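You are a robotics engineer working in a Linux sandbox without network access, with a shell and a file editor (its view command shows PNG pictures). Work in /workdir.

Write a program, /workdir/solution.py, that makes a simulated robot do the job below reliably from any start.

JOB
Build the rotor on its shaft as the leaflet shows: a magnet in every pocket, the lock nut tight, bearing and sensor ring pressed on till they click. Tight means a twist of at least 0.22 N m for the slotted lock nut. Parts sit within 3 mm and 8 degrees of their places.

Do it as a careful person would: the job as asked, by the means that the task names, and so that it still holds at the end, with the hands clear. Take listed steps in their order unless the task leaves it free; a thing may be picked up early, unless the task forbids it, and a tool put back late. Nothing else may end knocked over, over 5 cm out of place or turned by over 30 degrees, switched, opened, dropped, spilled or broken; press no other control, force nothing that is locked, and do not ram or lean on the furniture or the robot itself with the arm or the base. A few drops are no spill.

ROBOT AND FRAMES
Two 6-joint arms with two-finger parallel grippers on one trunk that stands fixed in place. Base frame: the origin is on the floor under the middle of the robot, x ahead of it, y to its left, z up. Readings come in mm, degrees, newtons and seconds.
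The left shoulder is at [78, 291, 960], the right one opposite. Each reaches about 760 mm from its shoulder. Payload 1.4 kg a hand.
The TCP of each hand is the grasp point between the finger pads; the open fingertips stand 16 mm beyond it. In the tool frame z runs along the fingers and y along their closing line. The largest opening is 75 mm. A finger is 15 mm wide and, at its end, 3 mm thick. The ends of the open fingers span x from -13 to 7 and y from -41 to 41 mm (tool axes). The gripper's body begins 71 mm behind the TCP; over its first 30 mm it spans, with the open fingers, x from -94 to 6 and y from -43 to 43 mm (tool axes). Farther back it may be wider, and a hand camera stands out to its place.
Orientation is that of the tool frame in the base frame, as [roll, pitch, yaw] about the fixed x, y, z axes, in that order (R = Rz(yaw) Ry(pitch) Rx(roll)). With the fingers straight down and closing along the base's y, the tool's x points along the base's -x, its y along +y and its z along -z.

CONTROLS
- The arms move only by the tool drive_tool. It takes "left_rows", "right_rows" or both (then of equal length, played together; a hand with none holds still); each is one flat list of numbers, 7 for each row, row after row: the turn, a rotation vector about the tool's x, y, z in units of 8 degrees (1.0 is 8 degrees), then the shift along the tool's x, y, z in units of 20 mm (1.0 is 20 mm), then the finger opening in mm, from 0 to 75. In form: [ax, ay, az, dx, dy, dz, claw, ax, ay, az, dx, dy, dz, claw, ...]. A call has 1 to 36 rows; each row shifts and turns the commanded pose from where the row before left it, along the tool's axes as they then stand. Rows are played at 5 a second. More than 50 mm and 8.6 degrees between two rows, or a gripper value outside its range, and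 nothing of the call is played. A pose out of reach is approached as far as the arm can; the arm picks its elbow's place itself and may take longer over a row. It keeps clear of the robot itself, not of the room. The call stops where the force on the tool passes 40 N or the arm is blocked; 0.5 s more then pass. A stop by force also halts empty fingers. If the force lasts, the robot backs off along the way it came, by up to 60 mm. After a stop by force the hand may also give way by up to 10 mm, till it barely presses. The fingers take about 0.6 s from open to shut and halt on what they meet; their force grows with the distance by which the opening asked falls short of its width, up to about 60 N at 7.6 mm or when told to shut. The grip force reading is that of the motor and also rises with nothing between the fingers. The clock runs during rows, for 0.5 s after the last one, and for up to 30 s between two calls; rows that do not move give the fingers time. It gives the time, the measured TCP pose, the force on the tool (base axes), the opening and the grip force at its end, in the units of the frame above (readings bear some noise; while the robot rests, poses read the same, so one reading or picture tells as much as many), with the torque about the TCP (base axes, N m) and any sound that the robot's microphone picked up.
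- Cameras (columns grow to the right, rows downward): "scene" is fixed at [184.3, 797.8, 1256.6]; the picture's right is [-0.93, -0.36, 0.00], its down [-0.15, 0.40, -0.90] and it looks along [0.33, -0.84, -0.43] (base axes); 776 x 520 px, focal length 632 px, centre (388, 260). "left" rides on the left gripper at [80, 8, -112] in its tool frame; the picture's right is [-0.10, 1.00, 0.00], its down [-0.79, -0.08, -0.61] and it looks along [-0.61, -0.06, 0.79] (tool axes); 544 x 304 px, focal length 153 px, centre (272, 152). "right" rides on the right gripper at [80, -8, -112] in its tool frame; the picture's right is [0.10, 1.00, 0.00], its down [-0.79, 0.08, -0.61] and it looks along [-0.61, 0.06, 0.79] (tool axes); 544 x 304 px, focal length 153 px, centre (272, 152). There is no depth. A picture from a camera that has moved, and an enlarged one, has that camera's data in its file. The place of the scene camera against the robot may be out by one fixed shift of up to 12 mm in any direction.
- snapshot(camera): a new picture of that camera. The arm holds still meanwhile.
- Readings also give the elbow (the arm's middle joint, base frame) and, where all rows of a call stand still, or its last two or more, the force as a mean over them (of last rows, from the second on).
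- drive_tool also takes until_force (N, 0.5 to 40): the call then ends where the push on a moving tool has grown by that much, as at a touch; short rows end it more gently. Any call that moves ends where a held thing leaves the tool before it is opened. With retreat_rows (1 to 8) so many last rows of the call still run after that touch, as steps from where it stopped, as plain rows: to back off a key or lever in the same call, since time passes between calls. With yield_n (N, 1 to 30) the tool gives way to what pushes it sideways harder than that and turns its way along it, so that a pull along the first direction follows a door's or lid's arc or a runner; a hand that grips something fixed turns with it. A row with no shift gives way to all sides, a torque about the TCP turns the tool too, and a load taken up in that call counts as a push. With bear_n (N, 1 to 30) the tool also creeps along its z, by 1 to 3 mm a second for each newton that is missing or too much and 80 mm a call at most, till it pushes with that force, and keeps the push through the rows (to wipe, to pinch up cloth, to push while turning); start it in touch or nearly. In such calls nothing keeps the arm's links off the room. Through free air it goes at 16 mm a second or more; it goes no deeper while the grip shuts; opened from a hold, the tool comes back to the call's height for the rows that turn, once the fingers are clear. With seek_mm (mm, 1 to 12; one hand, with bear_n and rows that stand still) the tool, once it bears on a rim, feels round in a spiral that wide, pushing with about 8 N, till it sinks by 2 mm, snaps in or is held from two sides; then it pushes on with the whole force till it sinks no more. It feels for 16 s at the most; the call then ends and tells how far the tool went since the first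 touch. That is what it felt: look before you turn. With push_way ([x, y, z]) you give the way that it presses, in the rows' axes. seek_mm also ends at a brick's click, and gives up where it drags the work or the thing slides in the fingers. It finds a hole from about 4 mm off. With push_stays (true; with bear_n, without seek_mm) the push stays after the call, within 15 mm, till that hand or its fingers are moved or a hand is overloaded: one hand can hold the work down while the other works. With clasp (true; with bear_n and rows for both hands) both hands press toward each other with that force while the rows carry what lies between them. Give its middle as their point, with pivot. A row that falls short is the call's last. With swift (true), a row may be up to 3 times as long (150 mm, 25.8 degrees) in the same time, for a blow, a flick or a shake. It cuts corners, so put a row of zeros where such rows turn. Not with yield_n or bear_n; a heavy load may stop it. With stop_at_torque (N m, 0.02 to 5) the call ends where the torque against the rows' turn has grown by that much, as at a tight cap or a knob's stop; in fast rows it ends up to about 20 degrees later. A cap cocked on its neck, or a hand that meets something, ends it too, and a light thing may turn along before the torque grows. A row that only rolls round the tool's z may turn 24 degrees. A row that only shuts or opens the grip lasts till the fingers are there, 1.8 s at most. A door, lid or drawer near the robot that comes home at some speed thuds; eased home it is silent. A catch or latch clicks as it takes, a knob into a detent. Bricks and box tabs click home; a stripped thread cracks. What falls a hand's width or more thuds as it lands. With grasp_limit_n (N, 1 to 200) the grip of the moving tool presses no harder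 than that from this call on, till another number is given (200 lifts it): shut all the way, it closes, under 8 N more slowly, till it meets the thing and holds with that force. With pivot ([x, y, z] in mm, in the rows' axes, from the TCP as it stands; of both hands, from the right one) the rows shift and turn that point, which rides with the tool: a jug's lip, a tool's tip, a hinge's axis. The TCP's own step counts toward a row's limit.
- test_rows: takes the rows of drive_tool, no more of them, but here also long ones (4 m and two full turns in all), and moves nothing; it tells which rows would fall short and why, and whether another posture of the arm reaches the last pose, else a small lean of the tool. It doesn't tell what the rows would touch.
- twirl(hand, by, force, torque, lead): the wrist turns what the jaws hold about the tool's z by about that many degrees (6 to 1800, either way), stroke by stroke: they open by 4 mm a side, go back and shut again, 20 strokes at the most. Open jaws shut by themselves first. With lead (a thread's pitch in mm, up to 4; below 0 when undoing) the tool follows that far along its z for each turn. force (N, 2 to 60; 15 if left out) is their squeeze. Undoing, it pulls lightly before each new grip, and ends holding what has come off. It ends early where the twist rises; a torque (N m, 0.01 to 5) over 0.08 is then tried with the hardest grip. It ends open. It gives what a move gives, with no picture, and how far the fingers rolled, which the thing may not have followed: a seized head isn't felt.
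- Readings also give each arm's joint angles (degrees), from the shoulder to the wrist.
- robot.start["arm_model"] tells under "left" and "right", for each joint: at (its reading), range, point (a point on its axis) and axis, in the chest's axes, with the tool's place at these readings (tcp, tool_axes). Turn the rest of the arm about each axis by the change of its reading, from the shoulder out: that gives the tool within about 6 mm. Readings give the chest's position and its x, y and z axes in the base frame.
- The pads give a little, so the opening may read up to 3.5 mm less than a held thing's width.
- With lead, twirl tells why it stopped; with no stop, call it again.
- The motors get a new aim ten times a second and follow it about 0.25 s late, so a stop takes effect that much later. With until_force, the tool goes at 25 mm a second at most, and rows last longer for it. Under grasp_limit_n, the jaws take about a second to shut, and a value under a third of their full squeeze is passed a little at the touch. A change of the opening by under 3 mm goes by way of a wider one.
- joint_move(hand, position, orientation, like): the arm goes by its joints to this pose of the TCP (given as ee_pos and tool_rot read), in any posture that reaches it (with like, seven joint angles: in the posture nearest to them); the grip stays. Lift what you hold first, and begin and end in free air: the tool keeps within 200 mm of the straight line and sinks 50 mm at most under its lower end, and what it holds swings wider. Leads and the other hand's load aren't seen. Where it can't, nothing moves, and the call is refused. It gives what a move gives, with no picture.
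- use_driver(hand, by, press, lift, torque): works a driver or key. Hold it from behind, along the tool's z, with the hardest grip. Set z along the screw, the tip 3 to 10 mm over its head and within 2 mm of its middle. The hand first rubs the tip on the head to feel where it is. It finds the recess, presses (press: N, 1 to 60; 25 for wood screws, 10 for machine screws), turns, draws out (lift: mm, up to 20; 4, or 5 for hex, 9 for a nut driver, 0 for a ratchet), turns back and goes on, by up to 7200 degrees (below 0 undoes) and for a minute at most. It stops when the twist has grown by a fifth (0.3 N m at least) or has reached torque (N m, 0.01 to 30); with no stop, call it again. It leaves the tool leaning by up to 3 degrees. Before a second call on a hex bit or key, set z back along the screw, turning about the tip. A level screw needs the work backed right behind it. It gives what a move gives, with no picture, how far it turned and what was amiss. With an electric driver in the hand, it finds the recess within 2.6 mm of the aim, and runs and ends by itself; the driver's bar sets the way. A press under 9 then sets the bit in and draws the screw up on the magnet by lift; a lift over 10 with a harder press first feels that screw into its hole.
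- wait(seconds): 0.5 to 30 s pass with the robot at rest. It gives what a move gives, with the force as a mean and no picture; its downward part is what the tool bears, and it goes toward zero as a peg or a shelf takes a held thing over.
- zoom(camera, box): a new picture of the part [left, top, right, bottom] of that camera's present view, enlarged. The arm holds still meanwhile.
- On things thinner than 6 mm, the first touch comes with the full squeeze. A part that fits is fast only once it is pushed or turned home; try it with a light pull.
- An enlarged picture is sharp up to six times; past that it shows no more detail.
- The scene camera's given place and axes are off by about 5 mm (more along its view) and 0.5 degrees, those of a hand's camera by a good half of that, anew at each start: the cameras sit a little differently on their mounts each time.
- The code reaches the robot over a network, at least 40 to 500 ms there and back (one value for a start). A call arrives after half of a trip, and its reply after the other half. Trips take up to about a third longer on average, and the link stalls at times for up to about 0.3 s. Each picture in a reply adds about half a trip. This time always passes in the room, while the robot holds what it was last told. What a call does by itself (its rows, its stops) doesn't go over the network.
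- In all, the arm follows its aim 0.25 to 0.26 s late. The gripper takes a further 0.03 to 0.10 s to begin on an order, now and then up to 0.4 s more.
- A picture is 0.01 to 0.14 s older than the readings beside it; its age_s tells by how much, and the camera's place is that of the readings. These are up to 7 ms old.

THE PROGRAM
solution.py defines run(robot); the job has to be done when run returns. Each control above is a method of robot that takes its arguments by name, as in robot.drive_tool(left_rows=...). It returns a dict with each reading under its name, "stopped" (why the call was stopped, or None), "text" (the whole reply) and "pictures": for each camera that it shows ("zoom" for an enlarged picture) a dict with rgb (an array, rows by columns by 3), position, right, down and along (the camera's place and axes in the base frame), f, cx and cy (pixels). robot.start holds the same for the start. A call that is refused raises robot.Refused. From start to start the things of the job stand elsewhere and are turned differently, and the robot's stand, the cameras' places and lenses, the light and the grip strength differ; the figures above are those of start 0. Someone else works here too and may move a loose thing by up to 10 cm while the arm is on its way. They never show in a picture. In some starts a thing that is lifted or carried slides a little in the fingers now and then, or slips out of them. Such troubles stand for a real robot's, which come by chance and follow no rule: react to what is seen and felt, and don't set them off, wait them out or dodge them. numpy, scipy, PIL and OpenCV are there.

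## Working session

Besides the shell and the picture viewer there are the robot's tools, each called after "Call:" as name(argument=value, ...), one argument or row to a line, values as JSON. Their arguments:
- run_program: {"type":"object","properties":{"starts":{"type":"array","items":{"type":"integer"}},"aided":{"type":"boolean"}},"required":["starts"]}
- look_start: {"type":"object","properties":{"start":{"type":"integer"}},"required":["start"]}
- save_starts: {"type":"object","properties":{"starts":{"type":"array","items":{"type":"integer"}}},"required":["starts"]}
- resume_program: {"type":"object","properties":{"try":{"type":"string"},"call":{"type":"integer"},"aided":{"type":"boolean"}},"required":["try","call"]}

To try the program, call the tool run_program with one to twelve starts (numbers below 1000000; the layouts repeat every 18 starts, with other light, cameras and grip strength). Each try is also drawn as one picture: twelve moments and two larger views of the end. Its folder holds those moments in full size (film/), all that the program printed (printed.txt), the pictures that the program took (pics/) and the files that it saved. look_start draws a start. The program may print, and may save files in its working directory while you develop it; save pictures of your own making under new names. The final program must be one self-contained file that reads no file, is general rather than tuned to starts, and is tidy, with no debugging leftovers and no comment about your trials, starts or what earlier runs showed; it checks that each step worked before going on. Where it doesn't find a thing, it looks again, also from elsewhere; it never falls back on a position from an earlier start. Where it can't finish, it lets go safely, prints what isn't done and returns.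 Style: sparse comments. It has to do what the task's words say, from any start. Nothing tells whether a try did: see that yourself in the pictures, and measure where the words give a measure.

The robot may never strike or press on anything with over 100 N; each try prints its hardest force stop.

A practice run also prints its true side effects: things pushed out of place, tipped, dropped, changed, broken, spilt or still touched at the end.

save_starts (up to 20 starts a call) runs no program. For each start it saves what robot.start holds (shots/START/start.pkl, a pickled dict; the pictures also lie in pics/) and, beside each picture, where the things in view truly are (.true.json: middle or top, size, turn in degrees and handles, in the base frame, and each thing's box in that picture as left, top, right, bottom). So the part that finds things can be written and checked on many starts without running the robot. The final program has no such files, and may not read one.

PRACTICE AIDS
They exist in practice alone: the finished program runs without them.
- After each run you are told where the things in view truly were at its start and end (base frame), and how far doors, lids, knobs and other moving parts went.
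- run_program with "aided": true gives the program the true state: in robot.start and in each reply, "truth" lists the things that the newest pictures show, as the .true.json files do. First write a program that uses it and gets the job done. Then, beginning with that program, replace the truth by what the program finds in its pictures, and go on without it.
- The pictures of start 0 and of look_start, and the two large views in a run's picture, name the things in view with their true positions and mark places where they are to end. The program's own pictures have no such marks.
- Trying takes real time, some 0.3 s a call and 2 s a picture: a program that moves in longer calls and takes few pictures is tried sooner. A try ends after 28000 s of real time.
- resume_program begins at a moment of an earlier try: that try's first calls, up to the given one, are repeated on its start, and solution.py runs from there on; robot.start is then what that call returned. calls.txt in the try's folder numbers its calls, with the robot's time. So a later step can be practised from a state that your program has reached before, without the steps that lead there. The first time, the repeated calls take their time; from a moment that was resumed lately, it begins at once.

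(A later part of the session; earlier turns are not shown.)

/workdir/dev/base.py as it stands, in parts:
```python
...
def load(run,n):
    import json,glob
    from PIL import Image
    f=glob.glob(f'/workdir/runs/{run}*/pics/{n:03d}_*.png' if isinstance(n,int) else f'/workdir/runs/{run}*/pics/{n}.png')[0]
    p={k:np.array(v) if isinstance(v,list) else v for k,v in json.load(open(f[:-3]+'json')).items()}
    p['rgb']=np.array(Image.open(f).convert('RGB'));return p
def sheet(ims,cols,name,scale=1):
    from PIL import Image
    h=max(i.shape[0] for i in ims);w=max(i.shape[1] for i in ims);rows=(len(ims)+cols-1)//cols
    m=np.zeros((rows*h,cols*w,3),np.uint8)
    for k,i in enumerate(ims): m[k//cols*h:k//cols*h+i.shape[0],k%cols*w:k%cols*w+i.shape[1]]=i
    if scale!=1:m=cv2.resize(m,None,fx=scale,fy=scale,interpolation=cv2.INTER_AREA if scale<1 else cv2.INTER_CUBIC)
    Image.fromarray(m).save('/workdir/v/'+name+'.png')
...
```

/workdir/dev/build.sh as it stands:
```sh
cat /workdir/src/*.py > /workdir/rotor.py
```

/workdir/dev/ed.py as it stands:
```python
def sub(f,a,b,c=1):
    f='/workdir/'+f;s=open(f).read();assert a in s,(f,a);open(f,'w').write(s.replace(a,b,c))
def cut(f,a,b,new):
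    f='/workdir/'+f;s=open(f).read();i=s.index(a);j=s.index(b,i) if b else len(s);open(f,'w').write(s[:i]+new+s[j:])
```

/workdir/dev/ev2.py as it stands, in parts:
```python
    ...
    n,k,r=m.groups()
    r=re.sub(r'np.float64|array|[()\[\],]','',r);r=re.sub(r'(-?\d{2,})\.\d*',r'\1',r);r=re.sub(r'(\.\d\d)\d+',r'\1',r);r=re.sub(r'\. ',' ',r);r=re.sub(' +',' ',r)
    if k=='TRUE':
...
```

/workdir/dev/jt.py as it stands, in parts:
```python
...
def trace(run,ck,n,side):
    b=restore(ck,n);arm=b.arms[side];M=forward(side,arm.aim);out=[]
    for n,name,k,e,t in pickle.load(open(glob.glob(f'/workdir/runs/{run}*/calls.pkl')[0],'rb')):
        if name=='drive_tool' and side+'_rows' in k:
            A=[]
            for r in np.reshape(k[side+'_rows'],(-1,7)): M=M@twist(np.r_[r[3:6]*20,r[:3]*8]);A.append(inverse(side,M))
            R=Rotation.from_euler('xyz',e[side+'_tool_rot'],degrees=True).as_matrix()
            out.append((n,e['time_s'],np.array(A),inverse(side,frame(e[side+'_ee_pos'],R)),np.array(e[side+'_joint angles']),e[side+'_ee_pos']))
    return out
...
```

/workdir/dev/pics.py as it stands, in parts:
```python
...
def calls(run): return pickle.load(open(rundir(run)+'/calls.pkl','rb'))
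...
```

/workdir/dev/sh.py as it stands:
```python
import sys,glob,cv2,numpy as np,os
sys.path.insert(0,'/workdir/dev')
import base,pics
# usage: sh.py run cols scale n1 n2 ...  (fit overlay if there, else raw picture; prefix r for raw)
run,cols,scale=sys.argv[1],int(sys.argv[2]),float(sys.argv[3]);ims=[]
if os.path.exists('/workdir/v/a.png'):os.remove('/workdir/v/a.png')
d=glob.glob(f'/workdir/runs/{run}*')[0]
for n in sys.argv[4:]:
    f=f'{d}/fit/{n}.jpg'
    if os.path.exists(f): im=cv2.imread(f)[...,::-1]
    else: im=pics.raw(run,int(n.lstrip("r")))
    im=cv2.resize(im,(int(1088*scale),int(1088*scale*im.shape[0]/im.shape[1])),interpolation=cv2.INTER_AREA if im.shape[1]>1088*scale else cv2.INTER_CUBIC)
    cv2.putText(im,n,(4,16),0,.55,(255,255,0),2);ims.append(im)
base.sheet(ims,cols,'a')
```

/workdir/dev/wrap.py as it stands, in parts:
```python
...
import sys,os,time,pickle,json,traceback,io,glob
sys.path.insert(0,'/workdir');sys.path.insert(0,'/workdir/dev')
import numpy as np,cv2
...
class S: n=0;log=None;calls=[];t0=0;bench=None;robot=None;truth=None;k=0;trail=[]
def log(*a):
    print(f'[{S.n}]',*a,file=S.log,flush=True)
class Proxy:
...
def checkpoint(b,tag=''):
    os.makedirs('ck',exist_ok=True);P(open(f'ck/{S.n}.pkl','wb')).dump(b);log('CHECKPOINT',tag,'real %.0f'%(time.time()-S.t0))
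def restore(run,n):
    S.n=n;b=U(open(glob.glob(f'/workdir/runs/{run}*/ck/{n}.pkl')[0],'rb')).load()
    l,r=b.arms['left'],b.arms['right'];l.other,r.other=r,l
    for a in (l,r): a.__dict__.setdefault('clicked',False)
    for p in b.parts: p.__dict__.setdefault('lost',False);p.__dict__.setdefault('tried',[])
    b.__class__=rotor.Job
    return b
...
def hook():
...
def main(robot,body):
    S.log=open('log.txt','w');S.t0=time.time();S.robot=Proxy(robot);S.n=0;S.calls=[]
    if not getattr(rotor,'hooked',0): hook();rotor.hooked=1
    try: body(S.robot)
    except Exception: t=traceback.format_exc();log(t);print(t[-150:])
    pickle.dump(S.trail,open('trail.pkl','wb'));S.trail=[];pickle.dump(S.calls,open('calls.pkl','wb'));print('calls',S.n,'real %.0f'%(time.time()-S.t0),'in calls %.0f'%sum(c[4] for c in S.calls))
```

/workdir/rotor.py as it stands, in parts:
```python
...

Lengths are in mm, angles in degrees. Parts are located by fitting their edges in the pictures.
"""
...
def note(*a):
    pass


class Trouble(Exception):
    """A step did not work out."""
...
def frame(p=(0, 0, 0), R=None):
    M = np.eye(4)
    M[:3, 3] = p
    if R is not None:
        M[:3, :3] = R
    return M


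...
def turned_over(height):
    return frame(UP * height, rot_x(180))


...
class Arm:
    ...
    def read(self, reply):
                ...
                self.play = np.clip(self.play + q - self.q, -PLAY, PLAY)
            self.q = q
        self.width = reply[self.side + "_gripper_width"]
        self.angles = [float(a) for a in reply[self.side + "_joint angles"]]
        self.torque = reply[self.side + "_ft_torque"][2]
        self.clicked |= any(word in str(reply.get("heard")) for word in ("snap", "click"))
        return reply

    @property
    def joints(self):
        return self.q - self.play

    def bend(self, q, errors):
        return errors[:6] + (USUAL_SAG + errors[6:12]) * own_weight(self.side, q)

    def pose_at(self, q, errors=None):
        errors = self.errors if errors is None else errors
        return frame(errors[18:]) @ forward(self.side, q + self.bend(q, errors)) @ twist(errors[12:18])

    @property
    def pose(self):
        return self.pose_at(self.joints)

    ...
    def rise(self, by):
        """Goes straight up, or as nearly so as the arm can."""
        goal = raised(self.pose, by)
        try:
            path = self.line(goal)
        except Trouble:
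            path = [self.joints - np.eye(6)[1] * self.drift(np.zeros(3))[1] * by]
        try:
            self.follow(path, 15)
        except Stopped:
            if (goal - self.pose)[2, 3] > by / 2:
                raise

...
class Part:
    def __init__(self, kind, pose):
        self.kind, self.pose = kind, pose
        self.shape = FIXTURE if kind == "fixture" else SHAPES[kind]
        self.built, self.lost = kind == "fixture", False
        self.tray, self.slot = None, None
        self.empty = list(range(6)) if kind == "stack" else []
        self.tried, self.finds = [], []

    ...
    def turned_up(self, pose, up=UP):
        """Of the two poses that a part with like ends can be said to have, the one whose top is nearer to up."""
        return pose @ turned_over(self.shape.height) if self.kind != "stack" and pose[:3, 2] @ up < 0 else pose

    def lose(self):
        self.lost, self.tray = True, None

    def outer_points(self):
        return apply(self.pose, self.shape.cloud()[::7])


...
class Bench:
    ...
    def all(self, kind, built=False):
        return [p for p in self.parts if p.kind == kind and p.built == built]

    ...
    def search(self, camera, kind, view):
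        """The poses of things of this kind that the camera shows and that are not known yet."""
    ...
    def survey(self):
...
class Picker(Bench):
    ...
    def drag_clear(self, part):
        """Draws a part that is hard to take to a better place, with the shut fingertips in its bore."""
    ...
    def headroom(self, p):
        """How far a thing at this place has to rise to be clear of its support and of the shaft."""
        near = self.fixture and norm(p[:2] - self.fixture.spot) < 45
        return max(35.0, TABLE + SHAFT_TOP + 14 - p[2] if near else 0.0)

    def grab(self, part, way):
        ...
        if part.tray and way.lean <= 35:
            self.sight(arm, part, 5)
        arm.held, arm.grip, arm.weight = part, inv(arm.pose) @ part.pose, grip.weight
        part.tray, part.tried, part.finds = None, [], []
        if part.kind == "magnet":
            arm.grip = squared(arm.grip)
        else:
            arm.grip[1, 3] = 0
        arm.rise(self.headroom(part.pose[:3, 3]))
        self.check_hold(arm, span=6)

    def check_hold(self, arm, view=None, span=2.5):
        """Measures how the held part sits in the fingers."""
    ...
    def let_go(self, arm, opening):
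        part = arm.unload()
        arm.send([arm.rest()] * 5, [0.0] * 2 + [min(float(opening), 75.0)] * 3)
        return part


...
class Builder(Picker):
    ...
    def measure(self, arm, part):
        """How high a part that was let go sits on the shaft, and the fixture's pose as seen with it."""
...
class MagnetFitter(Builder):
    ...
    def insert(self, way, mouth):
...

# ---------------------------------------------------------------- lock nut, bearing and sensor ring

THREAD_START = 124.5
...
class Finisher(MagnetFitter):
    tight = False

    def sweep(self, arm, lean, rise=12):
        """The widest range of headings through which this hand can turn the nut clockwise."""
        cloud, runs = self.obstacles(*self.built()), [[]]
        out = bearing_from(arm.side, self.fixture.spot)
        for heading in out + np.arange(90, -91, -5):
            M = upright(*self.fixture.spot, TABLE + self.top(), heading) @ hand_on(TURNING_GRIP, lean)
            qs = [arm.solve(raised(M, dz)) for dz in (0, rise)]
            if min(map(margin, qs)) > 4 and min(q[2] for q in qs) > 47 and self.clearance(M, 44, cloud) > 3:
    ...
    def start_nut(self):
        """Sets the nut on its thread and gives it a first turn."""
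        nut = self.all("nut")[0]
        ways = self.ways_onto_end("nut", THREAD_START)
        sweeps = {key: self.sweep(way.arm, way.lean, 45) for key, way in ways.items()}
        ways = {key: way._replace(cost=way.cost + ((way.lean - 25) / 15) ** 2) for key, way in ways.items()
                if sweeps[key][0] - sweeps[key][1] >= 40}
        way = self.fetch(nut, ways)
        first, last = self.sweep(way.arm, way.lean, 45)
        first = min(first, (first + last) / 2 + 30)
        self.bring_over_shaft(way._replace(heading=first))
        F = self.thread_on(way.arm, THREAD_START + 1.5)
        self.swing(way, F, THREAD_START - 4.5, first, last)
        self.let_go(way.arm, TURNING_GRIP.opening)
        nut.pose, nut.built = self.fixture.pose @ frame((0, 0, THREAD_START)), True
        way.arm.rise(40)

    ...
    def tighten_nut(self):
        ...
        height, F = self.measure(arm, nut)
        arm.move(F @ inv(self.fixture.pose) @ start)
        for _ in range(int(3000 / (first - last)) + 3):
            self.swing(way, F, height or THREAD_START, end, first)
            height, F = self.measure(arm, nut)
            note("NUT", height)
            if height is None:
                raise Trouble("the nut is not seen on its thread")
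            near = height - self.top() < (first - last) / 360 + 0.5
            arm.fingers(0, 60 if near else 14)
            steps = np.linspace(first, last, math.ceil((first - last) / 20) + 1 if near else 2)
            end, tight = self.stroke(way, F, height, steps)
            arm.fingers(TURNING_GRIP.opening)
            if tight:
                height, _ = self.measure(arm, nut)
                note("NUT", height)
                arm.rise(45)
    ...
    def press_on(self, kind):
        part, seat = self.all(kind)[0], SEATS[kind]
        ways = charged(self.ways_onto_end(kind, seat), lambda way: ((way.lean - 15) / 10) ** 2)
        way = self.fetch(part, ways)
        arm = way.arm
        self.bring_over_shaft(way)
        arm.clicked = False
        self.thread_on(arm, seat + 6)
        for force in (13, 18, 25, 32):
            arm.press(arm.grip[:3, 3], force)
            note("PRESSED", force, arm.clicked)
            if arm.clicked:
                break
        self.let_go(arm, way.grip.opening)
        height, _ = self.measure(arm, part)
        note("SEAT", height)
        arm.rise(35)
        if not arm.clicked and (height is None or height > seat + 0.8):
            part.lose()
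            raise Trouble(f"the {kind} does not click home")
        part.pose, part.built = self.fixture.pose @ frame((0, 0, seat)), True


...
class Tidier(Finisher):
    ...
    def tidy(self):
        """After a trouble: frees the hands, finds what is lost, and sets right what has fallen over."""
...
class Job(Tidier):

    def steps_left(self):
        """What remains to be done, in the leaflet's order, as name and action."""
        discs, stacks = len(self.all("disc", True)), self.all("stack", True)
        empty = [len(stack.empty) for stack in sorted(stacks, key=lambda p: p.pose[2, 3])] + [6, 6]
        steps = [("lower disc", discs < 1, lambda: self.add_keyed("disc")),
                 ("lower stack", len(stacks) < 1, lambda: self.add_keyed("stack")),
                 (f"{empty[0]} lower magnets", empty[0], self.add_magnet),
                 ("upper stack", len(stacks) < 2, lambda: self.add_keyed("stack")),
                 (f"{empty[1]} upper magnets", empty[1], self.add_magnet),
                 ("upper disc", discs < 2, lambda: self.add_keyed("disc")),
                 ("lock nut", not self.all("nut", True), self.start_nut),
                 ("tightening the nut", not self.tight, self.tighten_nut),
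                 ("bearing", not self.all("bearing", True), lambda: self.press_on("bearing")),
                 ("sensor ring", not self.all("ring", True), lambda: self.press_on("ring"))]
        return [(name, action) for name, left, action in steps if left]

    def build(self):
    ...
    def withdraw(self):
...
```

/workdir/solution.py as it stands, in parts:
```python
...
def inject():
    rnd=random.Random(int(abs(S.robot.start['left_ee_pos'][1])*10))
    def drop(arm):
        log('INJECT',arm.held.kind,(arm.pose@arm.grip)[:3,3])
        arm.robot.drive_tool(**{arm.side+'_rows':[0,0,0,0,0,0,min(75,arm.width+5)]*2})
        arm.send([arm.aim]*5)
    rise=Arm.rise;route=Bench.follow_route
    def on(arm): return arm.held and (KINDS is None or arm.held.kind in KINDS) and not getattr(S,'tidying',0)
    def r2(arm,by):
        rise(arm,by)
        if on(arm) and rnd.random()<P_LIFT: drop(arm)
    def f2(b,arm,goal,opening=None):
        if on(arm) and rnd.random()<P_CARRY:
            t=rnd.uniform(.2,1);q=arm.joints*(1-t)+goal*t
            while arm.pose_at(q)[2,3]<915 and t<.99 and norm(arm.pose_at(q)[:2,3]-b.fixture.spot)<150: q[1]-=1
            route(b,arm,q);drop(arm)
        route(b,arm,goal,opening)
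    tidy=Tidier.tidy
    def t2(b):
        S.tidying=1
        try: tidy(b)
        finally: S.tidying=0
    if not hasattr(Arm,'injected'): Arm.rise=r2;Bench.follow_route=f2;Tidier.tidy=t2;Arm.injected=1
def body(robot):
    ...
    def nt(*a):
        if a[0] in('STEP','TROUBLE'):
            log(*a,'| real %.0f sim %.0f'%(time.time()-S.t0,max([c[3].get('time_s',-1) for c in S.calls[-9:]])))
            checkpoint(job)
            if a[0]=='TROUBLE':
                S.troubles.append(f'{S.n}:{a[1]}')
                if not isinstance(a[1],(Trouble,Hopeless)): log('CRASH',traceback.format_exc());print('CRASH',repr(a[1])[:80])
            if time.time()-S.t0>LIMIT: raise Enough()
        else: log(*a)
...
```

```bash
cd /workdir; python3 - <<'E'
import sys;sys.path.insert(0,'dev')
from ed import *
sub('src/f_job.py','''        self.built, self.lost = kind == "fixture", False
''','''        self.built, self.lost = kind == "fixture", False
        self.sided = kind == "stack"  # whether its top can be told from its underside
''')
sub('src/f_job.py','''        return pose @ turned_over(self.shape.height) if self.kind != "stack" and pose[:3, 2] @ up < 0 else pose

    def lose(self):
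        self.lost, self.tray = True, None
''','''        return pose @ turned_over(self.shape.height) if not self.sided and pose[:3, 2] @ up < 0 else pose

    def take_as_upside_down(self):
        self.pose, self.sided, self.built = self.pose @ turned_over(self.shape.height), True, False

    def lose(self):
        self.lost, self.tray, self.sided = True, None, self.kind == "stack"
''')
sub('src/f_job.py','''    @property
    def askew''','''    @property
    def foot(self):
        return np.r_[self.spot, self.outer_points()[:, 2].min()]

    @property
    def askew''')
sub('src/g_pick.py','arm.rise(self.headroom(part.pose[:3, 3]))','arm.rise(self.headroom(part.foot))')
sub('src/j_nut.py','''    tight = False
''','''    tight, turns = False, 0.0
''')
sub('src/j_nut.py','''        nut.pose, nut.built = self.fixture.pose @ frame((0, 0, THREAD_START)), True
''','''        nut.pose, nut.built, self.turns = self.fixture.pose @ frame((0, 0, THREAD_START)), True, 0.0
''')
sub('src/j_nut.py','''            near = height''','''            if height < THREAD_START - self.turns - 3.5:
                nut.take_as_upside_down()
                raise Trouble("the nut does not catch on its thread")
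            self.turns += (first - last) / 360
            near = height''')
cut('src/j_nut.py','''        self.let_go(arm, way.grip.opening)
        height, _''',None,'''        if not arm.clicked and self.comes_off(arm):
            arm.rise(35)
            arm.grip = arm.grip @ turned_over(part.shape.height)
            part.take_as_upside_down()
            raise Trouble(f"the {kind} does not click home")
        self.let_go(arm, way.grip.opening)
        height, _ = self.measure(arm, part)
        note("SEAT", height)
        arm.rise(35)
        if not arm.clicked and (height is None or height > seat + 0.8):
            part.lose()
            raise Trouble(f"the {kind} is not seen on its seat")
        part.pose, part.built = self.fixture.pose @ frame((0, 0, seat)), True

    def comes_off(self, arm):
        """Tries the held part with a light pull."""
        before = (arm.pose @ arm.grip)[2, 3]
        arm.rise(9)
        self.check_hold(arm, span=6)
        note("PULL", arm.held.pose[2, 3] - before)
        return arm.held.pose[2, 3] > before + 4.5


''')
E
sh dev/build.sh; cat > dev/rev.py <<'E'
import sys;sys.path.insert(0,'/workdir/dev')
from wrap import *
from rotor import *
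import rotor as R,random
LIMIT=2200
class Enough(BaseException): pass
def body(robot):
    job=Job(robot);S.bench=job
    def nt(*a):
        if a[0] in('STEP','TROUBLE'):
            log(*a,'| real %.0f'%(time.time()-S.t0));checkpoint(job)
            if a[0]=='TROUBLE' and not isinstance(a[1],(Trouble,Hopeless)): log('CRASH',traceback.format_exc());print('CRASH',repr(a[1])[:80])
            if time.time()-S.t0>LIMIT: raise Enough()
        else: log(*a)
    R.note=nt
    sl=job.steps_left;done=set()
    def steps():
        st=[s for s in Job.steps_left(job) if 'magnets' not in s[0]]
        k={'lock nut':'nut','bearing':'bearing','sensor ring':'ring'}.get(st[0][0]) if st else None
        if k and k not in done and FLIP[k]:
            def flip():
                p=job.all(k)[0]
                if k+'!' not in done: job.drag_clear(p);p.take_as_upside_down();done.add(k+'!');job.tidy()
                done.add(k)
            st=[('flip '+k,flip)]+st
        return st
    i=int(abs(robot.start['left_ee_pos'][1])*10);FLIP=dict(nut=1,bearing=1,ring=1)
    Job.steps_left_=steps;job.__class__=type('Job2',(Job,),{'steps_left':lambda s:steps(),'__reduce_ex__':lambda s,p:(object.__new__,(Job,),s.__dict__)});del Job.steps_left_
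    try:
        job.survey();job.build()
    except (Trouble,Hopeless,robot.Refused) as t: print('Stopped:',t);log('STOPPED',t)
    except Enough: print('time');R.note=log
    job.withdraw()
    print([n for n,_ in job.steps_left()][:2])
def run(robot): main(robot,body)
E
cp dev/rev.py solution.py; python3 dev/sh.py 050_start135 3 0.45 r112 r115 r118 r380 r383 r386
```

```text
(no output)
```

View /workdir/v/a.png

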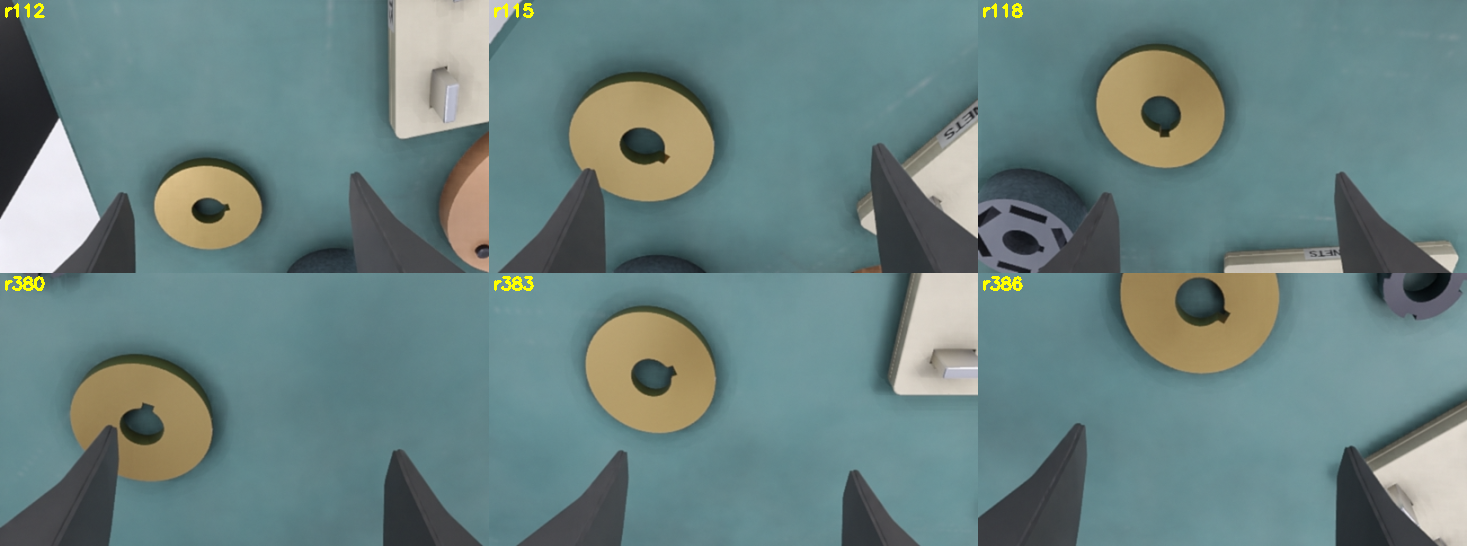

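Call:
run_program(
  starts=[147,159,163,164],
  aided=true,
)

```text
start 147: the program ran to its end; ended at 1242 s after 594 calls; force stops 0; side effects: none; picture: runs/052_start147/film.png
truly, at the start (base frame, mm): balance disc middle [495.0, 206.0, 744.0], turned -170.0 degrees; lamination stack middle [411.0, 492.0, 753.0], turned 11.0 degrees; magnet blank middle [293.0, 264.0, 756.0], turned 37.0 degrees; magnet blank middle [322.0, 226.0, 756.0], turned 37.0 degrees; magnet blank middle [350.0, 187.0, 756.0], turned 37.0 degrees; magnet blank middle [332.0, 293.0, 756.0], turned 37.0 degrees; magnet blank middle [360.0, 254.0, 756.0], turned 37.0 degrees; magnet blank middle [389.0, 216.0, 756.0], turned 37.0 degrees; lamination stack middle [469.0, -241.0, 753.0], turned -106.0 degrees; magnet blank middle [404.0, -57.0, 756.0], turned -16.0 degrees; magnet blank middle [391.0, -103.0, 756.0], turned -16.0 degrees; magnet blank middle [378.0, -149.0, 756.0], turned -16.0 degrees; magnet blank middle [450.0, -70.0, 756.0], turned -16.0 degrees; magnet blank middle [437.0, -116.0, 756.0], turned -16.0 degrees; magnet blank middle [424.0, -162.0, 756.0], turned -16.0 degrees; balance disc middle [360.0, 43.0, 744.0], turned 133.0 degrees
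truly, at the end (base frame, mm): balance disc middle [480.0, 100.0, 795.0], turned -91.0 degrees; lamination stack middle [480.0, 100.0, 812.0], turned -91.0 degrees; magnet blank middle [293.0, 264.0, 756.0], turned 37.0 degrees; magnet blank middle [322.0, 226.0, 756.0], turned 37.0 degrees; magnet blank middle [350.0, 187.0, 756.0], turned 37.0 degrees; magnet blank middle [332.0, 293.0, 756.0], turned 37.0 degrees; magnet blank middle [360.0, 254.0, 756.0], turned 37.0 degrees; magnet blank middle [389.0, 216.0, 756.0], turned 37.0 degrees; lamination stack middle [480.0, 100.0, 838.0], turned -91.0 degrees; magnet blank middle [404.0, -57.0, 756.0], turned -16.0 degrees; magnet blank middle [391.0, -103.0, 756.0], turned -16.0 degrees; magnet blank middle [378.0, -149.0, 756.0], turned -16.0 degrees; magnet blank middle [450.0, -70.0, 756.0], turned -16.0 degrees; magnet blank middle [437.0, -116.0, 756.0], turned -16.0 degrees; magnet blank middle [424.0, -162.0, 756.0], turned -16.0 degrees; balance disc middle [480.0, 100.0, 855.0], turned -91.0 degrees
[]
calls 594 real 1037 in calls 820

start 159: the program ran to its end; ended at 1167 s after 558 calls; force stops 0; side effects: none; picture: runs/052_start159/film.png
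truly, at the start (base frame, mm): balance disc middle [524.0, 172.0, 744.0], turned -15.0 degrees; lamination stack middle [366.0, 22.0, 753.0], turned 175.0 degrees; magnet blank middle [374.0, 302.0, 756.0], turned -15.0 degrees; magnet blank middle [362.0, 256.0, 756.0], turned -15.0 degrees; magnet blank middle [350.0, 209.0, 756.0], turned -15.0 degrees; magnet blank middle [408.0, 244.0, 756.0], turned -15.0 degrees; magnet blank middle [396.0, 197.0, 756.0], turned -15.0 degrees; lamination stack middle [331.0, -61.0, 753.0], turned -15.0 degrees; magnet blank middle [355.0, -135.0, 756.0], turned 1.0 degrees; magnet blank middle [356.0, -183.0, 756.0], turned 1.0 degrees; magnet blank middle [357.0, -231.0, 756.0], turned 1.0 degrees; magnet blank middle [403.0, -134.0, 756.0], turned 1.0 degrees; magnet blank middle [404.0, -182.0, 756.0], turned 1.0 degrees; magnet blank middle [405.0, -230.0, 756.0], turned 1.0 degrees; balance disc middle [489.0, -92.0, 744.0], turned -41.0 degrees; slotted lock nut middle [292.0, -133.0, 745.0], turned 38.0 degrees
truly, at the end (base frame, mm): balance disc middle [480.0, 0.0, 795.0], turned -90.0 degrees; lamination stack middle [480.0, 0.0, 838.0], turned -90.0 degrees; magnet blank middle [374.0, 302.0, 756.0], turned -15.0 degrees; magnet blank middle [362.0, 256.0, 756.0], turned -15.0 degrees; magnet blank middle [350.0, 209.0, 756.0], turned -15.0 degrees; magnet blank middle [420.0, 290.0, 756.0], turned -15.0 degrees; magnet blank middle [408.0, 244.0, 756.0], turned -15.0 degrees; magnet blank middle [396.0, 197.0, 756.0], turned -15.0 degrees; lamination stack middle [480.0, 0.0, 812.0], turned -90.0 degrees; magnet blank middle [355.0, -135.0, 756.0], turned 1.0 degrees; magnet blank middle [356.0, -183.0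, 756.0], turned 1.0 degrees; magnet blank middle [357.0, -231.0, 756.0], turned 1.0 degrees; magnet blank middle [403.0, -134.0, 756.0], turned 1.0 degrees; magnet blank middle [404.0, -182.0, 756.0], turned 1.0 degrees; magnet blank middle [405.0, -230.0, 756.0], turned 1.0 degrees; balance disc middle [480.0, 0.0, 855.0], turned -90.0 degrees
[]
calls 558 real 1007 in calls 802

start 163: the program ran to its end; ended at 1293 s after 648 calls; force stops 0; side effects: none; picture: runs/052_start163/film.png
truly, at the start (base frame, mm): balance disc middle [519.0, 290.0, 744.0], turned 81.0 degrees; lamination stack middle [505.0, 190.0, 753.0], turned 72.0 degrees; magnet blank middle [303.0, 133.0, 756.0], turned 19.0 degrees; magnet blank middle [318.0, 87.0, 756.0], turned 19.0 degrees; magnet blank middle [334.0, 42.0, 756.0], turned 19.0 degrees; magnet blank middle [348.0, 148.0, 756.0], turned 19.0 degrees; magnet blank middle [364.0, 103.0, 756.0], turned 19.0 degrees; magnet blank middle [380.0, 58.0, 756.0], turned 19.0 degrees; lamination stack middle [491.0, -112.0, 753.0], turned -104.0 degrees; magnet blank middle [447.0, -202.0, 756.0], turned 3.0 degrees; magnet blank middle [449.0, -250.0, 756.0], turned 3.0 degrees; magnet blank middle [451.0, -298.0, 756.0], turned 3.0 degrees; magnet blank middle [494.0, -200.0, 756.0], turned 3.0 degrees; magnet blank middle [497.0, -248.0, 756.0], turned 3.0 degrees; magnet blank middle [499.0, -296.0, 756.0], turned 3.0 degrees; balance disc middle [328.0, -216.0, 744.0], turned 120.0 degrees
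truly, at the end (base frame, mm): balance disc middle [480.0, 0.0, 855.0], turned -90.0 degrees; lamination stack middle [480.0, 0.0, 838.0], turned -91.0 degrees; magnet blank middle [303.0, 133.0, 756.0], turned 19.0 degrees; magnet blank middle [318.0, 87.0, 756.0], turned 19.0 degrees; magnet blank middle [334.0, 42.0, 756.0], turned 19.0 degrees; magnet blank middle [364.0, 103.0, 756.0], turned 19.0 degrees; magnet blank middle [380.0, 58.0, 756.0], turned 19.0 degrees; lamination stack middle [480.0, 0.0, 812.0], turned -91.0 degrees; magnet blank middle [448.0, -199.0, 756.0], turned 3.0 degrees; magnet blank middle [450.0, -247.0, 756.0], turned 4.0 degrees; magnet blank middle [453.0, -295.0, 756.0], turned 3.0 degrees; magnet blank middle [496.0, -196.0, 756.0], turned 4.0 degrees; magnet blank middle [498.0, -244.0, 756.0], turned 3.0 degrees; magnet blank middle [501.0, -292.0, 756.0], turned 3.0 degrees; balance disc middle [480.0, 0.0, 795.0], turned -92.0 degrees; slotted lock nut middle [480.0, 0.0, 864.0], turned 48.0 degrees
[]
calls 648 real 1076 in calls 882

start 164: the program ran to its end; ended at 1273 s after 541 calls; force stops 0; side effects: none; picture: runs/052_start164/film.png
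truly, at the start (base frame, mm): balance disc middle [505.0, 477.0, 744.0], turned -70.0 degrees; lamination stack middle [545.0, 281.0, 753.0], turned -167.0 degrees; magnet blank middle [409.0, 348.0, 756.0], turned -8.0 degrees; magnet blank middle [402.0, 301.0, 756.0], turned -8.0 degrees; magnet blank middle [395.0, 253.0, 756.0], turned -8.0 degrees; magnet blank middle [443.0, 247.0, 756.0], turned -8.0 degrees; lamination stack middle [392.0, 134.0, 753.0], turned 71.0 degrees; magnet blank middle [420.0, -72.0, 756.0], turned 5.0 degrees; magnet blank middle [424.0, -119.0, 756.0], turned 5.0 degrees; magnet blank middle [428.0, -167.0, 756.0], turned 5.0 degrees; magnet blank middle [468.0, -67.0, 756.0], turned 5.0 degrees; magnet blank middle [472.0, -115.0, 756.0], turned 5.0 degrees; magnet blank middle [476.0, -163.0, 756.0], turned 5.0 degrees; balance disc middle [580.0, -76.0, 744.0], turned -178.0 degrees; slotted lock nut middle [748.0, -154.0, 745.0], turned 20.0 degrees; rotor bearing middle [325.0, 252.0, 745.0], turned -152.0 degrees
truly, at the end (base frame, mm): balance disc middle [530.0, 100.0, 795.0], turned -91.0 degrees; lamination stack middle [530.0, 100.0, 812.0], turned -92.0 degrees; magnet blank middle [409.0, 348.0, 756.0], turned -8.0 degrees; magnet blank middle [402.0, 301.0, 756.0], turned -8.0 degrees; magnet blank middle [395.0, 253.0, 756.0], turned -8.0 degrees; magnet blank middle [456.0, 342.0, 756.0], turned -8.0 degrees; magnet blank middle [449.0, 294.0, 756.0], turned -8.0 degrees; magnet blank middle [443.0, 247.0, 756.0], turned -8.0 degrees; lamination stack middle [530.0, 100.0, 838.0], turned -91.0 degrees; magnet blank middle [420.0, -72.0, 756.0], turned 5.0 degrees; magnet blank middle [424.0, -119.0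, 756.0], turned 5.0 degrees; magnet blank middle [428.0, -167.0, 756.0], turned 5.0 degrees; magnet blank middle [468.0, -67.0, 756.0], turned 5.0 degrees; magnet blank middle [472.0, -115.0, 756.0], turned 5.0 degrees; magnet blank middle [476.0, -163.0, 756.0], turned 5.0 degrees; balance disc middle [530.0, 100.0, 855.0], turned -92.0 degrees
[]
calls 541 real 1021 in calls 855
```

```bash
cd /workdir; for s in 147 159 163 164; do echo == $s; grep -E "STEP (flip|lock|tight|bear|sens)|TROUBLE|FOUND|CRASH|PRESSED|PULL|HEARD|ASIDE|SEAT 1[34]|TEXT" runs/052_start$s/log.txt | sed 's/array//g; s/np.float64//g; s/\(\.[0-9][0-9]\)[0-9]*/\1/g; s/| real.*//; s/\[ *[0-9]*\. .*\] //' | cut -c1-90 | tr '\n' ';'; echo;  grep NUT runs/052_start$s/log.txt | awk '{printf "%.1f ", $3}'; echo; done
```

```text
== 147
[106] HEARD thud;[106] TEXT drive_tool stopped in row 18 (left hand): the held thing left the tool; the com;[106] TROUBLE a stack slipped out of the left hand ;[128] FOUND stack [507.42 405.16 751.84] [-0.02  0.01  1.  ];[208] STEP flip nut ;[223] ASIDE 4.55 True -129.92;[243] ASIDE 0.50 False -33.54;[251] STEP lock nut ;[272] STEP tightening the nut ;[278] TROUBLE the nut does not catch on its thread ;[294] ASIDE 1.79 True -118.59;[318] ASIDE 1.02 False -37.96;[327] STEP lock nut ;[351] STEP tightening the nut ;[430] STEP flip bearing ;[441] TROUBLE the fingers missed a bearing ;[475] FOUND bearing [537.56 246.88 743.93] [ 0. -0.  1.];[475] STEP flip bearing ;[475] STEP bearing ;[498] HEARD snap;[499] PRESSED 13 True;[501] SEAT 132.34;[502] STEP flip ring ;[517] ASIDE 2.72 True -129.33;[542] ASIDE 1.21 False -34.53;[550] STEP sensor ring ;[586] HEARD snap;[587] PRESSED 13 True;[589] SEAT 143.28;
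118.9 124.5 124.0 123.5 122.9 122.4 122.0 121.5 121.1 120.5 120.1 119.5 119.0 119.0 
== 159
[168] STEP flip nut ;[183] ASIDE 2.76 True -130.13;[203] ASIDE 1.08 False -35.38;[212] STEP lock nut ;[235] STEP tightening the nut ;[243] TROUBLE the nut does not catch on its thread ;[258] ASIDE 2.18 True -118.33;[275] ASIDE 1.05 False -35.24;[283] STEP lock nut ;[305] STEP tightening the nut ;[407] STEP flip bearing ;[420] ASIDE 3.12 True -129.61;[442] ASIDE 0.90 False -34.12;[450] STEP bearing ;[471] HEARD snap;[472] PRESSED 13 True;[474] SEAT 132.32;[475] STEP flip ring ;[488] ASIDE 4.04 True -129.51;[509] ASIDE 1.26 False -37.23;[518] STEP sensor ring ;[550] HEARD snap;[551] PRESSED 13 True;[553] SEAT 143.25;
118.9 124.7 124.2 123.9 123.5 123.0 122.7 122.4 122.1 121.5 121.2 120.8 120.5 120.0 119.7 119.3 119.0 119.0 
== 163
[185] STEP flip nut ;[202] ASIDE 1.90 True -129.68;[223] ASIDE 0.07 False -34.98;[232] STEP lock nut ;[255] STEP tightening the nut ;[261] TROUBLE the nut does not catch on its thread ;[274] ASIDE 1.75 True -118.54;[296] ASIDE 0.94 False -34.63;[305] STEP lock nut ;[318] TEXT drive_tool stopped in row 7 (right hand): the held thing left the tool; the com;[318] TROUBLE a nut slipped out of the right hand ;[340] FOUND nut [ 355.11 -301.25  745.67] [ 0.   -0.02  1.  ];[340] STEP lock nut ;[349] TEXT drive_tool stopped in row 7 (right hand): the held thing left the tool; the com;[349] TROUBLE a nut slipped out of the right hand ;[359] FOUND nut [ 361.65 -295.28  745.3 ] [ 0.   -0.02  1.  ];[359] STEP lock nut ;[379] STEP tightening the nut ;[484] STEP flip bearing ;[497] ASIDE 3.37 True -129.67;[516] ASIDE 1.03 False -34.46;[524] STEP bearing ;[562] HEARD snap;[563] PRESSED 13 True;[565] SEAT 132.18;[566] STEP flip ring ;[584] ASIDE 1.86 True -129.28;[604] ASIDE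 0.85 False -34.49;[613] STEP sensor ring ;[640] HEARD snap;[641] PRESSED 13 True;[643] SEAT 143.05;
118.8 124.3 123.9 123.6 123.2 122.9 122.5 122.1 121.7 121.4 121.0 120.7 120.3 120.0 119.5 119.2 118.8 118.8 
== 164
[176] STEP flip nut ;[202] ASIDE 2.61 True -129.20;[222] ASIDE 0.68 False -37.46;[230] STEP lock nut ;[252] STEP tightening the nut ;[258] TROUBLE the nut does not catch on its thread ;[273] ASIDE 1.91 True -119.94;[291] ASIDE 0.42 False -34.83;[299] STEP lock nut ;[318] STEP tightening the nut ;[421] STEP flip bearing ;[430] TROUBLE a bearing is not where it was ;[453] FOUND bearing [325.84 251.62 744.99] [ 0. -0.  1.];[453] STEP flip bearing ;[453] STEP bearing ;[470] HEARD snap;[471] PRESSED 13 True;[473] SEAT 132.12;[474] STEP flip ring ;[487] ASIDE 2.76 True -130.06;[506] ASIDE 0.42 False -34.23;[514] STEP sensor ring ;[533] HEARD snap;[534] PRESSED 13 True;[536] SEAT 143.02;
119.0 124.6 124.1 123.6 123.3 122.9 122.4 122.1 121.6 121.2 120.8 120.4 119.9 119.5 119.2 118.9 118.7 
```

```bash
cd /workdir; python3 - <<'E'
import sys;sys.path.insert(0,'dev')
from ed import *
cut('src/j_nut.py','''        if not arm.clicked and self.comes_off''','''        self.let_go(arm, way.grip.opening)
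        height, _ = self.measure(arm, part)''','')
cut('src/j_nut.py','''
    def comes_off''',None,'\n\n')
sub('src/j_nut.py','''f"the {kind} is not seen on its seat"''','''f"the {kind} does not click home"''')
E
tail -25 src/j_nut.py; for r in "052_start163 305 318" "052_start163 340 349" "051_start156 561 572" "051_start142 516 526"; do set -- $r; echo == $r; awk -F'[][]' -v a=$2 -v b=$3 '$2>=a && $2<=b' runs/$1/log.txt | sed 's/\(\.[0-9][0-9]\)[0-9]*/\1/g' | grep -E "PLAN|width|fit|TEXT|mv" | tail -7 | cut -c1-200; done
```

```text
        raise Trouble("the nut does not come tight")

    def press_on(self, kind):
        part, seat = self.all(kind)[0], SEATS[kind]
        ways = charged(self.ways_onto_end(kind, seat), lambda way: ((way.lean - 15) / 10) ** 2)
        way = self.fetch(part, ways)
        arm = way.arm
        self.bring_over_shaft(way)
        arm.clicked = False
        self.thread_on(arm, seat + 6)
        for force in (13, 18, 25, 32):
            arm.press(arm.grip[:3, 3], force)
            note("PRESSED", force, arm.clicked)
            if arm.clicked:
                break
        self.let_go(arm, way.grip.opening)
        height, _ = self.measure(arm, part)
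        note("SEAT", height)
        arm.rise(35)
        if not arm.clicked and (height is None or height > seat + 0.8):
            part.lose()
            raise Trouble(f"the {kind} does not click home")
        part.pose, part.built = self.fixture.pose @ frame((0, 0, seat)), True


== 052_start163 305 318
[305] PLAN nut 0.01 right 25 30.0 -0.62 40.18 False
[315] width 28.1
[318] TEXT drive_tool stopped in row 7 (right hand): the held thing left the tool; the commanded pose is now the measured one | right joints allow a turn about the tool's z of: [120.0, -120.0] / stopp
== 052_start163 340 349
[340] PLAN nut 0.01 right 25 30.0 363.15 40.18 False
[348] width 27.9
[349] TEXT drive_tool stopped in row 7 (right hand): the held thing left the tool; the commanded pose is now the measured one | right joints allow a turn about the tool's z of: [120.0, -120.0] / stopp
== 051_start156 561 572
[562] PLAN nut 14.23 right 20 30.0 370.41 40.0 [450.  75.]
[571] width 27.8
[572] TEXT drive_tool stopped in row 7 (right hand): the held thing left the tool; the commanded pose is now the measured one | right joints allow a turn about the tool's z of: [120.0, -120.0] / stops
== 051_start142 516 526
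[525] width 28.3
[526] TEXT drive_tool stopped in row 7 (right hand): the held thing left the tool; the commanded pose is now the measured one | right joints allow a turn about the tool's z of: [120.0, -120.0] / stopp
```

```bash
cd /workdir; python3 - <<'E'
import glob,re,collections
tot=collections.Counter()
for f in sorted(glob.glob('runs/04[5-7]*/log.txt')+glob.glob('runs/051*/log.txt')):
    L=open(f).read().split('\n');ev=[];kind=None;st=None
    for l in L:
        m=re.search(r'PLAN (\w+)',l)
        if m: kind=m.group(1)
        if '] width' in l: st=0;tot[kind]+=1
        if 'slipped out' in l: ev.append(kind+':OUT'+str(st));st=None
        m=re.search(r'fit (\w+) ([\d.]+) \d+ \[(.*)\]',l)
        if m and st is not None and m.group(1)==kind:
            v=[float(x) for x in m.group(3).split()]
            if abs(v[2])>2.2 and st<2 and float(m.group(2))>.5: ev.append('%s:%.1f/%d'%(kind,v[2],st))
            st+=1
    print(f[5:-8],*ev)
print(tot)
E
```

```text
045_start55
045_start58 stack:3.3/0
045_start59 stack:-2.9/1 disc:-3.4/1
045_start60 magnet:-2.4/0 disc:-2.3/1
045_start61
045_start63 stack:2.8/0
045_start64 stack:-2.5/1 disc:-2.7/1
045_start66 magnet:-3.3/0 magnet:-2.3/0 stack:2.5/0
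046_start0 disc:2.4/1
046_start65 magnet:-2.5/0 disc:-2.9/1 bearing:OUT1
046_start67 magnet:2.3/0 stack:-2.4/1 stack:-3.9/1 disc:-4.8/1 bearing:2.5/0
046_start68
046_start69
046_start70 magnet:-2.5/0 disc:-3.0/1 disc:-2.5/0 disc:-2.7/0
046_start71 stack:-3.2/1 stack:2.6/0 disc:-3.4/1
046_start72 disc:2.9/1 bearing:3.3/0 bearing:-3.0/1
047_start85
047_start88
047_start90
047_start92 stack:OUT0
051_start140 stack:OUT0 magnet:OUT0
051_start141
051_start142 nut:OUT0
051_start143
051_start144
051_start146
051_start147
051_start156 nut:OUT0
Counter({'magnet': 331, 'disc': 72, 'stack': 67, 'nut': 37, 'bearing': 30, 'ring': 27, None: 4})
```

```bash
cd /workdir; sh dev/build.sh; for r in "051_start140 747 790" "052_start164 421 430" "052_start147 430 441"; do set -- $r; echo == $r; awk -F'[][]' -v a=$2 -v b=$3 '$2>=a && $2<=b' runs/$1/log.txt | sed 's/\(\.[0-9][0-9]\)[0-9]*/\1/g' | grep -E "PLAN|width|fit bear|TEXT|HOLD|TROUB|GUESS|AGAIN|DRAG" | awk '{k=$1; if(k!=p || $2!="fit") print; p=k}' | cut -c1-120; done; python3 dev/sh.py 051_start140 3 0.48 753 r753
```

```text
== 051_start140 747 790
[747] AGAIN bearing 0.69 (array([698.73, 394.68, 743.  ]), array([-0.04, -0.01,  1.  ]))
[748] PLAN bearing 18.84 left 50 32.0 35.91 330.0 [405. 105.]
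[753] TROUBLE a bearing is not where it was | real 2228 sim 1593
[764] GUESS bearing 0.46 (array([699.81, 395.3 , 741.9 ]), array([-0.09, -0.02,  1.  ]))
[770] AGAIN bearing 0.49 (array([699.96, 395.04, 742.7 ]), array([-0.01,  0.  ,  1.  ]))
[771] PLAN bearing 20.80 left 45 32.0 5.75 330.0 [405. 105.]
[779] width 30.1
[789] PLAN bearing 0.50 left 20 32.0 -30.16 -20.04 False
== 052_start164 421 430
[423] HOLD 15.00 right (50, Grip(width=32.0, opening=46.0, height=np.float64(-8.5), setback=np.float64(-0.0), squeeze=60
[430] TROUBLE a bearing is not where it was | real 852
== 052_start147 430 441
[432] HOLD 15.27 left (50, Grip(width=32.0, opening=46.0, height=np.float64(-8.5), setback=np.float64(-0.0), squeeze=60,
[441] width 0.0
[441] TROUBLE the fingers missed a bearing | real 838
```

View /workdir/v/a.png

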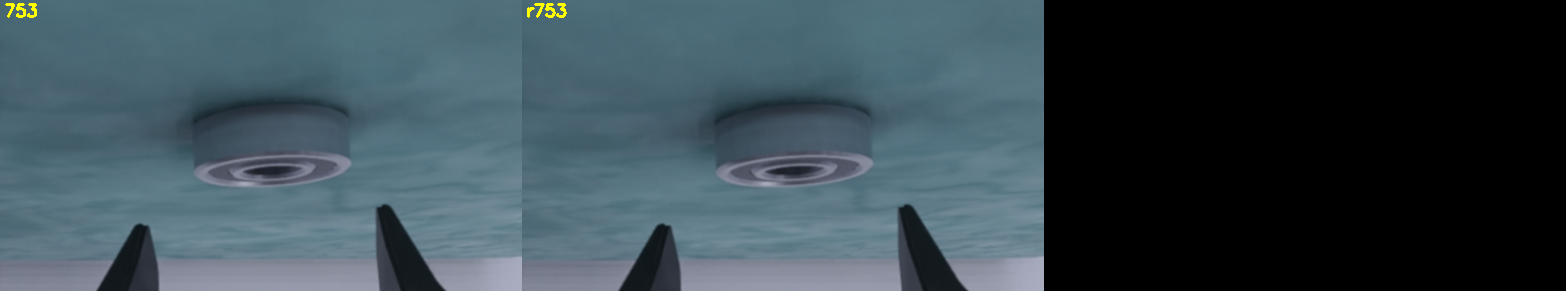

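```bash
cd /workdir; sed -i "s/getattr(rotor,'hooked',0): hook();rotor.hooked=1/getattr(rotor,'dev_hooked',0): hook();rotor.dev_hooked=1/" dev/wrap.py; cat > dev/replay.py <<'E'
"""replay.py RUN ck last: reruns the job from a checkpoint against the recorded replies, with fits drawn into /workdir/v/rp"""
import sys;sys.path.insert(0,'/workdir/dev')
from wrap import *
import rotor as R,pics,shutil
from rotor import *
class Done(BaseException): pass
class Tape:
    Refused=type('Refused',(Exception,),{})
    def __init__(s,run,last):
        s.run,s.last=run,last;s.calls={c[0]:c for c in pickle.load(open(glob.glob(f'/workdir/runs/{run}*/calls.pkl')[0],'rb'))};s.start=None
    def __getattr__(s,name):
        if name.startswith('_'): raise AttributeError(name)
        def call(**k):
            if S.n>s.last: raise Done()
            if S.n not in s.calls: raise s.Refused()
            c=s.calls[S.n]
            if c[1]!=name: print('diverged at',S.n,name,c[1]);raise Done()
            r=dict(c[3])
            if r.get('pictures'): r['pictures']={a:dict(p,rgb=pics.raw(s.run,S.n)) for a,p in r['pictures'].items()}
            return r
        return call
def replay(run,ck,last,body):
    shutil.rmtree('/workdir/v/rp',ignore_errors=True);os.makedirs('/workdir/v/rp');os.chdir('/workdir/v/rp')
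    S.log=open('log.txt','w');S.robot=Proxy(Tape(run,last));S.calls=[]
    if not getattr(R,'dev_hooked',0): hook();R.dev_hooked=1
    b=restore(run,ck)
    for p in b.parts: p.__dict__.setdefault('sided',p.kind=='stack')
    try: body(b)
    except Done: pass
    except Trouble as t: log('TROUBLE',t)
    S.log.close();return b
def show(*ns,cols=3):
    import base;base.sheet([cv2.resize(cv2.imread(f'/workdir/v/rp/fit/{n}.jpg')[...,::-1],(544,304),interpolation=cv2.INTER_AREA) for n in ns],cols,'a')
E
cat > dev/t1.py <<'E'
from replay import *
ims=[]
def f(b):
    p=b.all('bearing')[0];print(p.middle);p.take_as_upside_down();b.tidy()
for run,a,z,fn in (('052_start147',430,441,f),('052_start164',421,430,f),('051_start140',747,753,lambda b:b.press_on('bearing'))):
    b=replay(run,a,z,fn);os.system("grep -E 'fit|TROUB|width' log.txt | cut -c1-120")
    ims+=[cv2.resize(cv2.imread(g)[...,::-1],(544,304),interpolation=cv2.INTER_AREA) for g in sorted(glob.glob('fit/*.jpg'))[-2:]]
import base;base.sheet(ims,2,'a')
E
cd dev; python3 t1.py
```

```text
[432] HOLD 15.279320657718484 left (50, Grip(width=32.0, opening=46.0, height=np.float64(-8.5), setback=np.float64(-0.0)
[435]   fit bearing 0.75 166 [ 0.16 -0.62  0.02  0.26  0.12  0.  ]
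[437]   fit bearing 0.52 156 [-4.8  -3.04 -1.94  0.22 -0.8  -0.26]
[441] width 0.0
[441] TROUBLE the fingers missed a bearing
[423] HOLD 15.006773007736918 right (50, Grip(width=32.0, opening=46.0, height=np.float64(-8.5), setback=np.float64(-0.0
[428]   fit bearing 0.64 166 [ 1.43 -5.2  -2.96  0.19 -0.29 -0.  ]
[430]   fit bearing 0.42 156 [-0.42  1.55 -0.5  -1.38 -0.3  -0.5 ]
[430] TROUBLE a bearing is not where it was
[751]   fit bearing 0.66 167 [1.11 0.39 0.92 0.15 0.19 0.  ]
[753]   fit bearing 0.47 163 [-5.95 -2.57  0.21  0.12  1.38  0.  ]
[753] TROUBLE a bearing is not where it was
[475.36 289.32 745.  ]
[322.71 249.95 745.  ]
```

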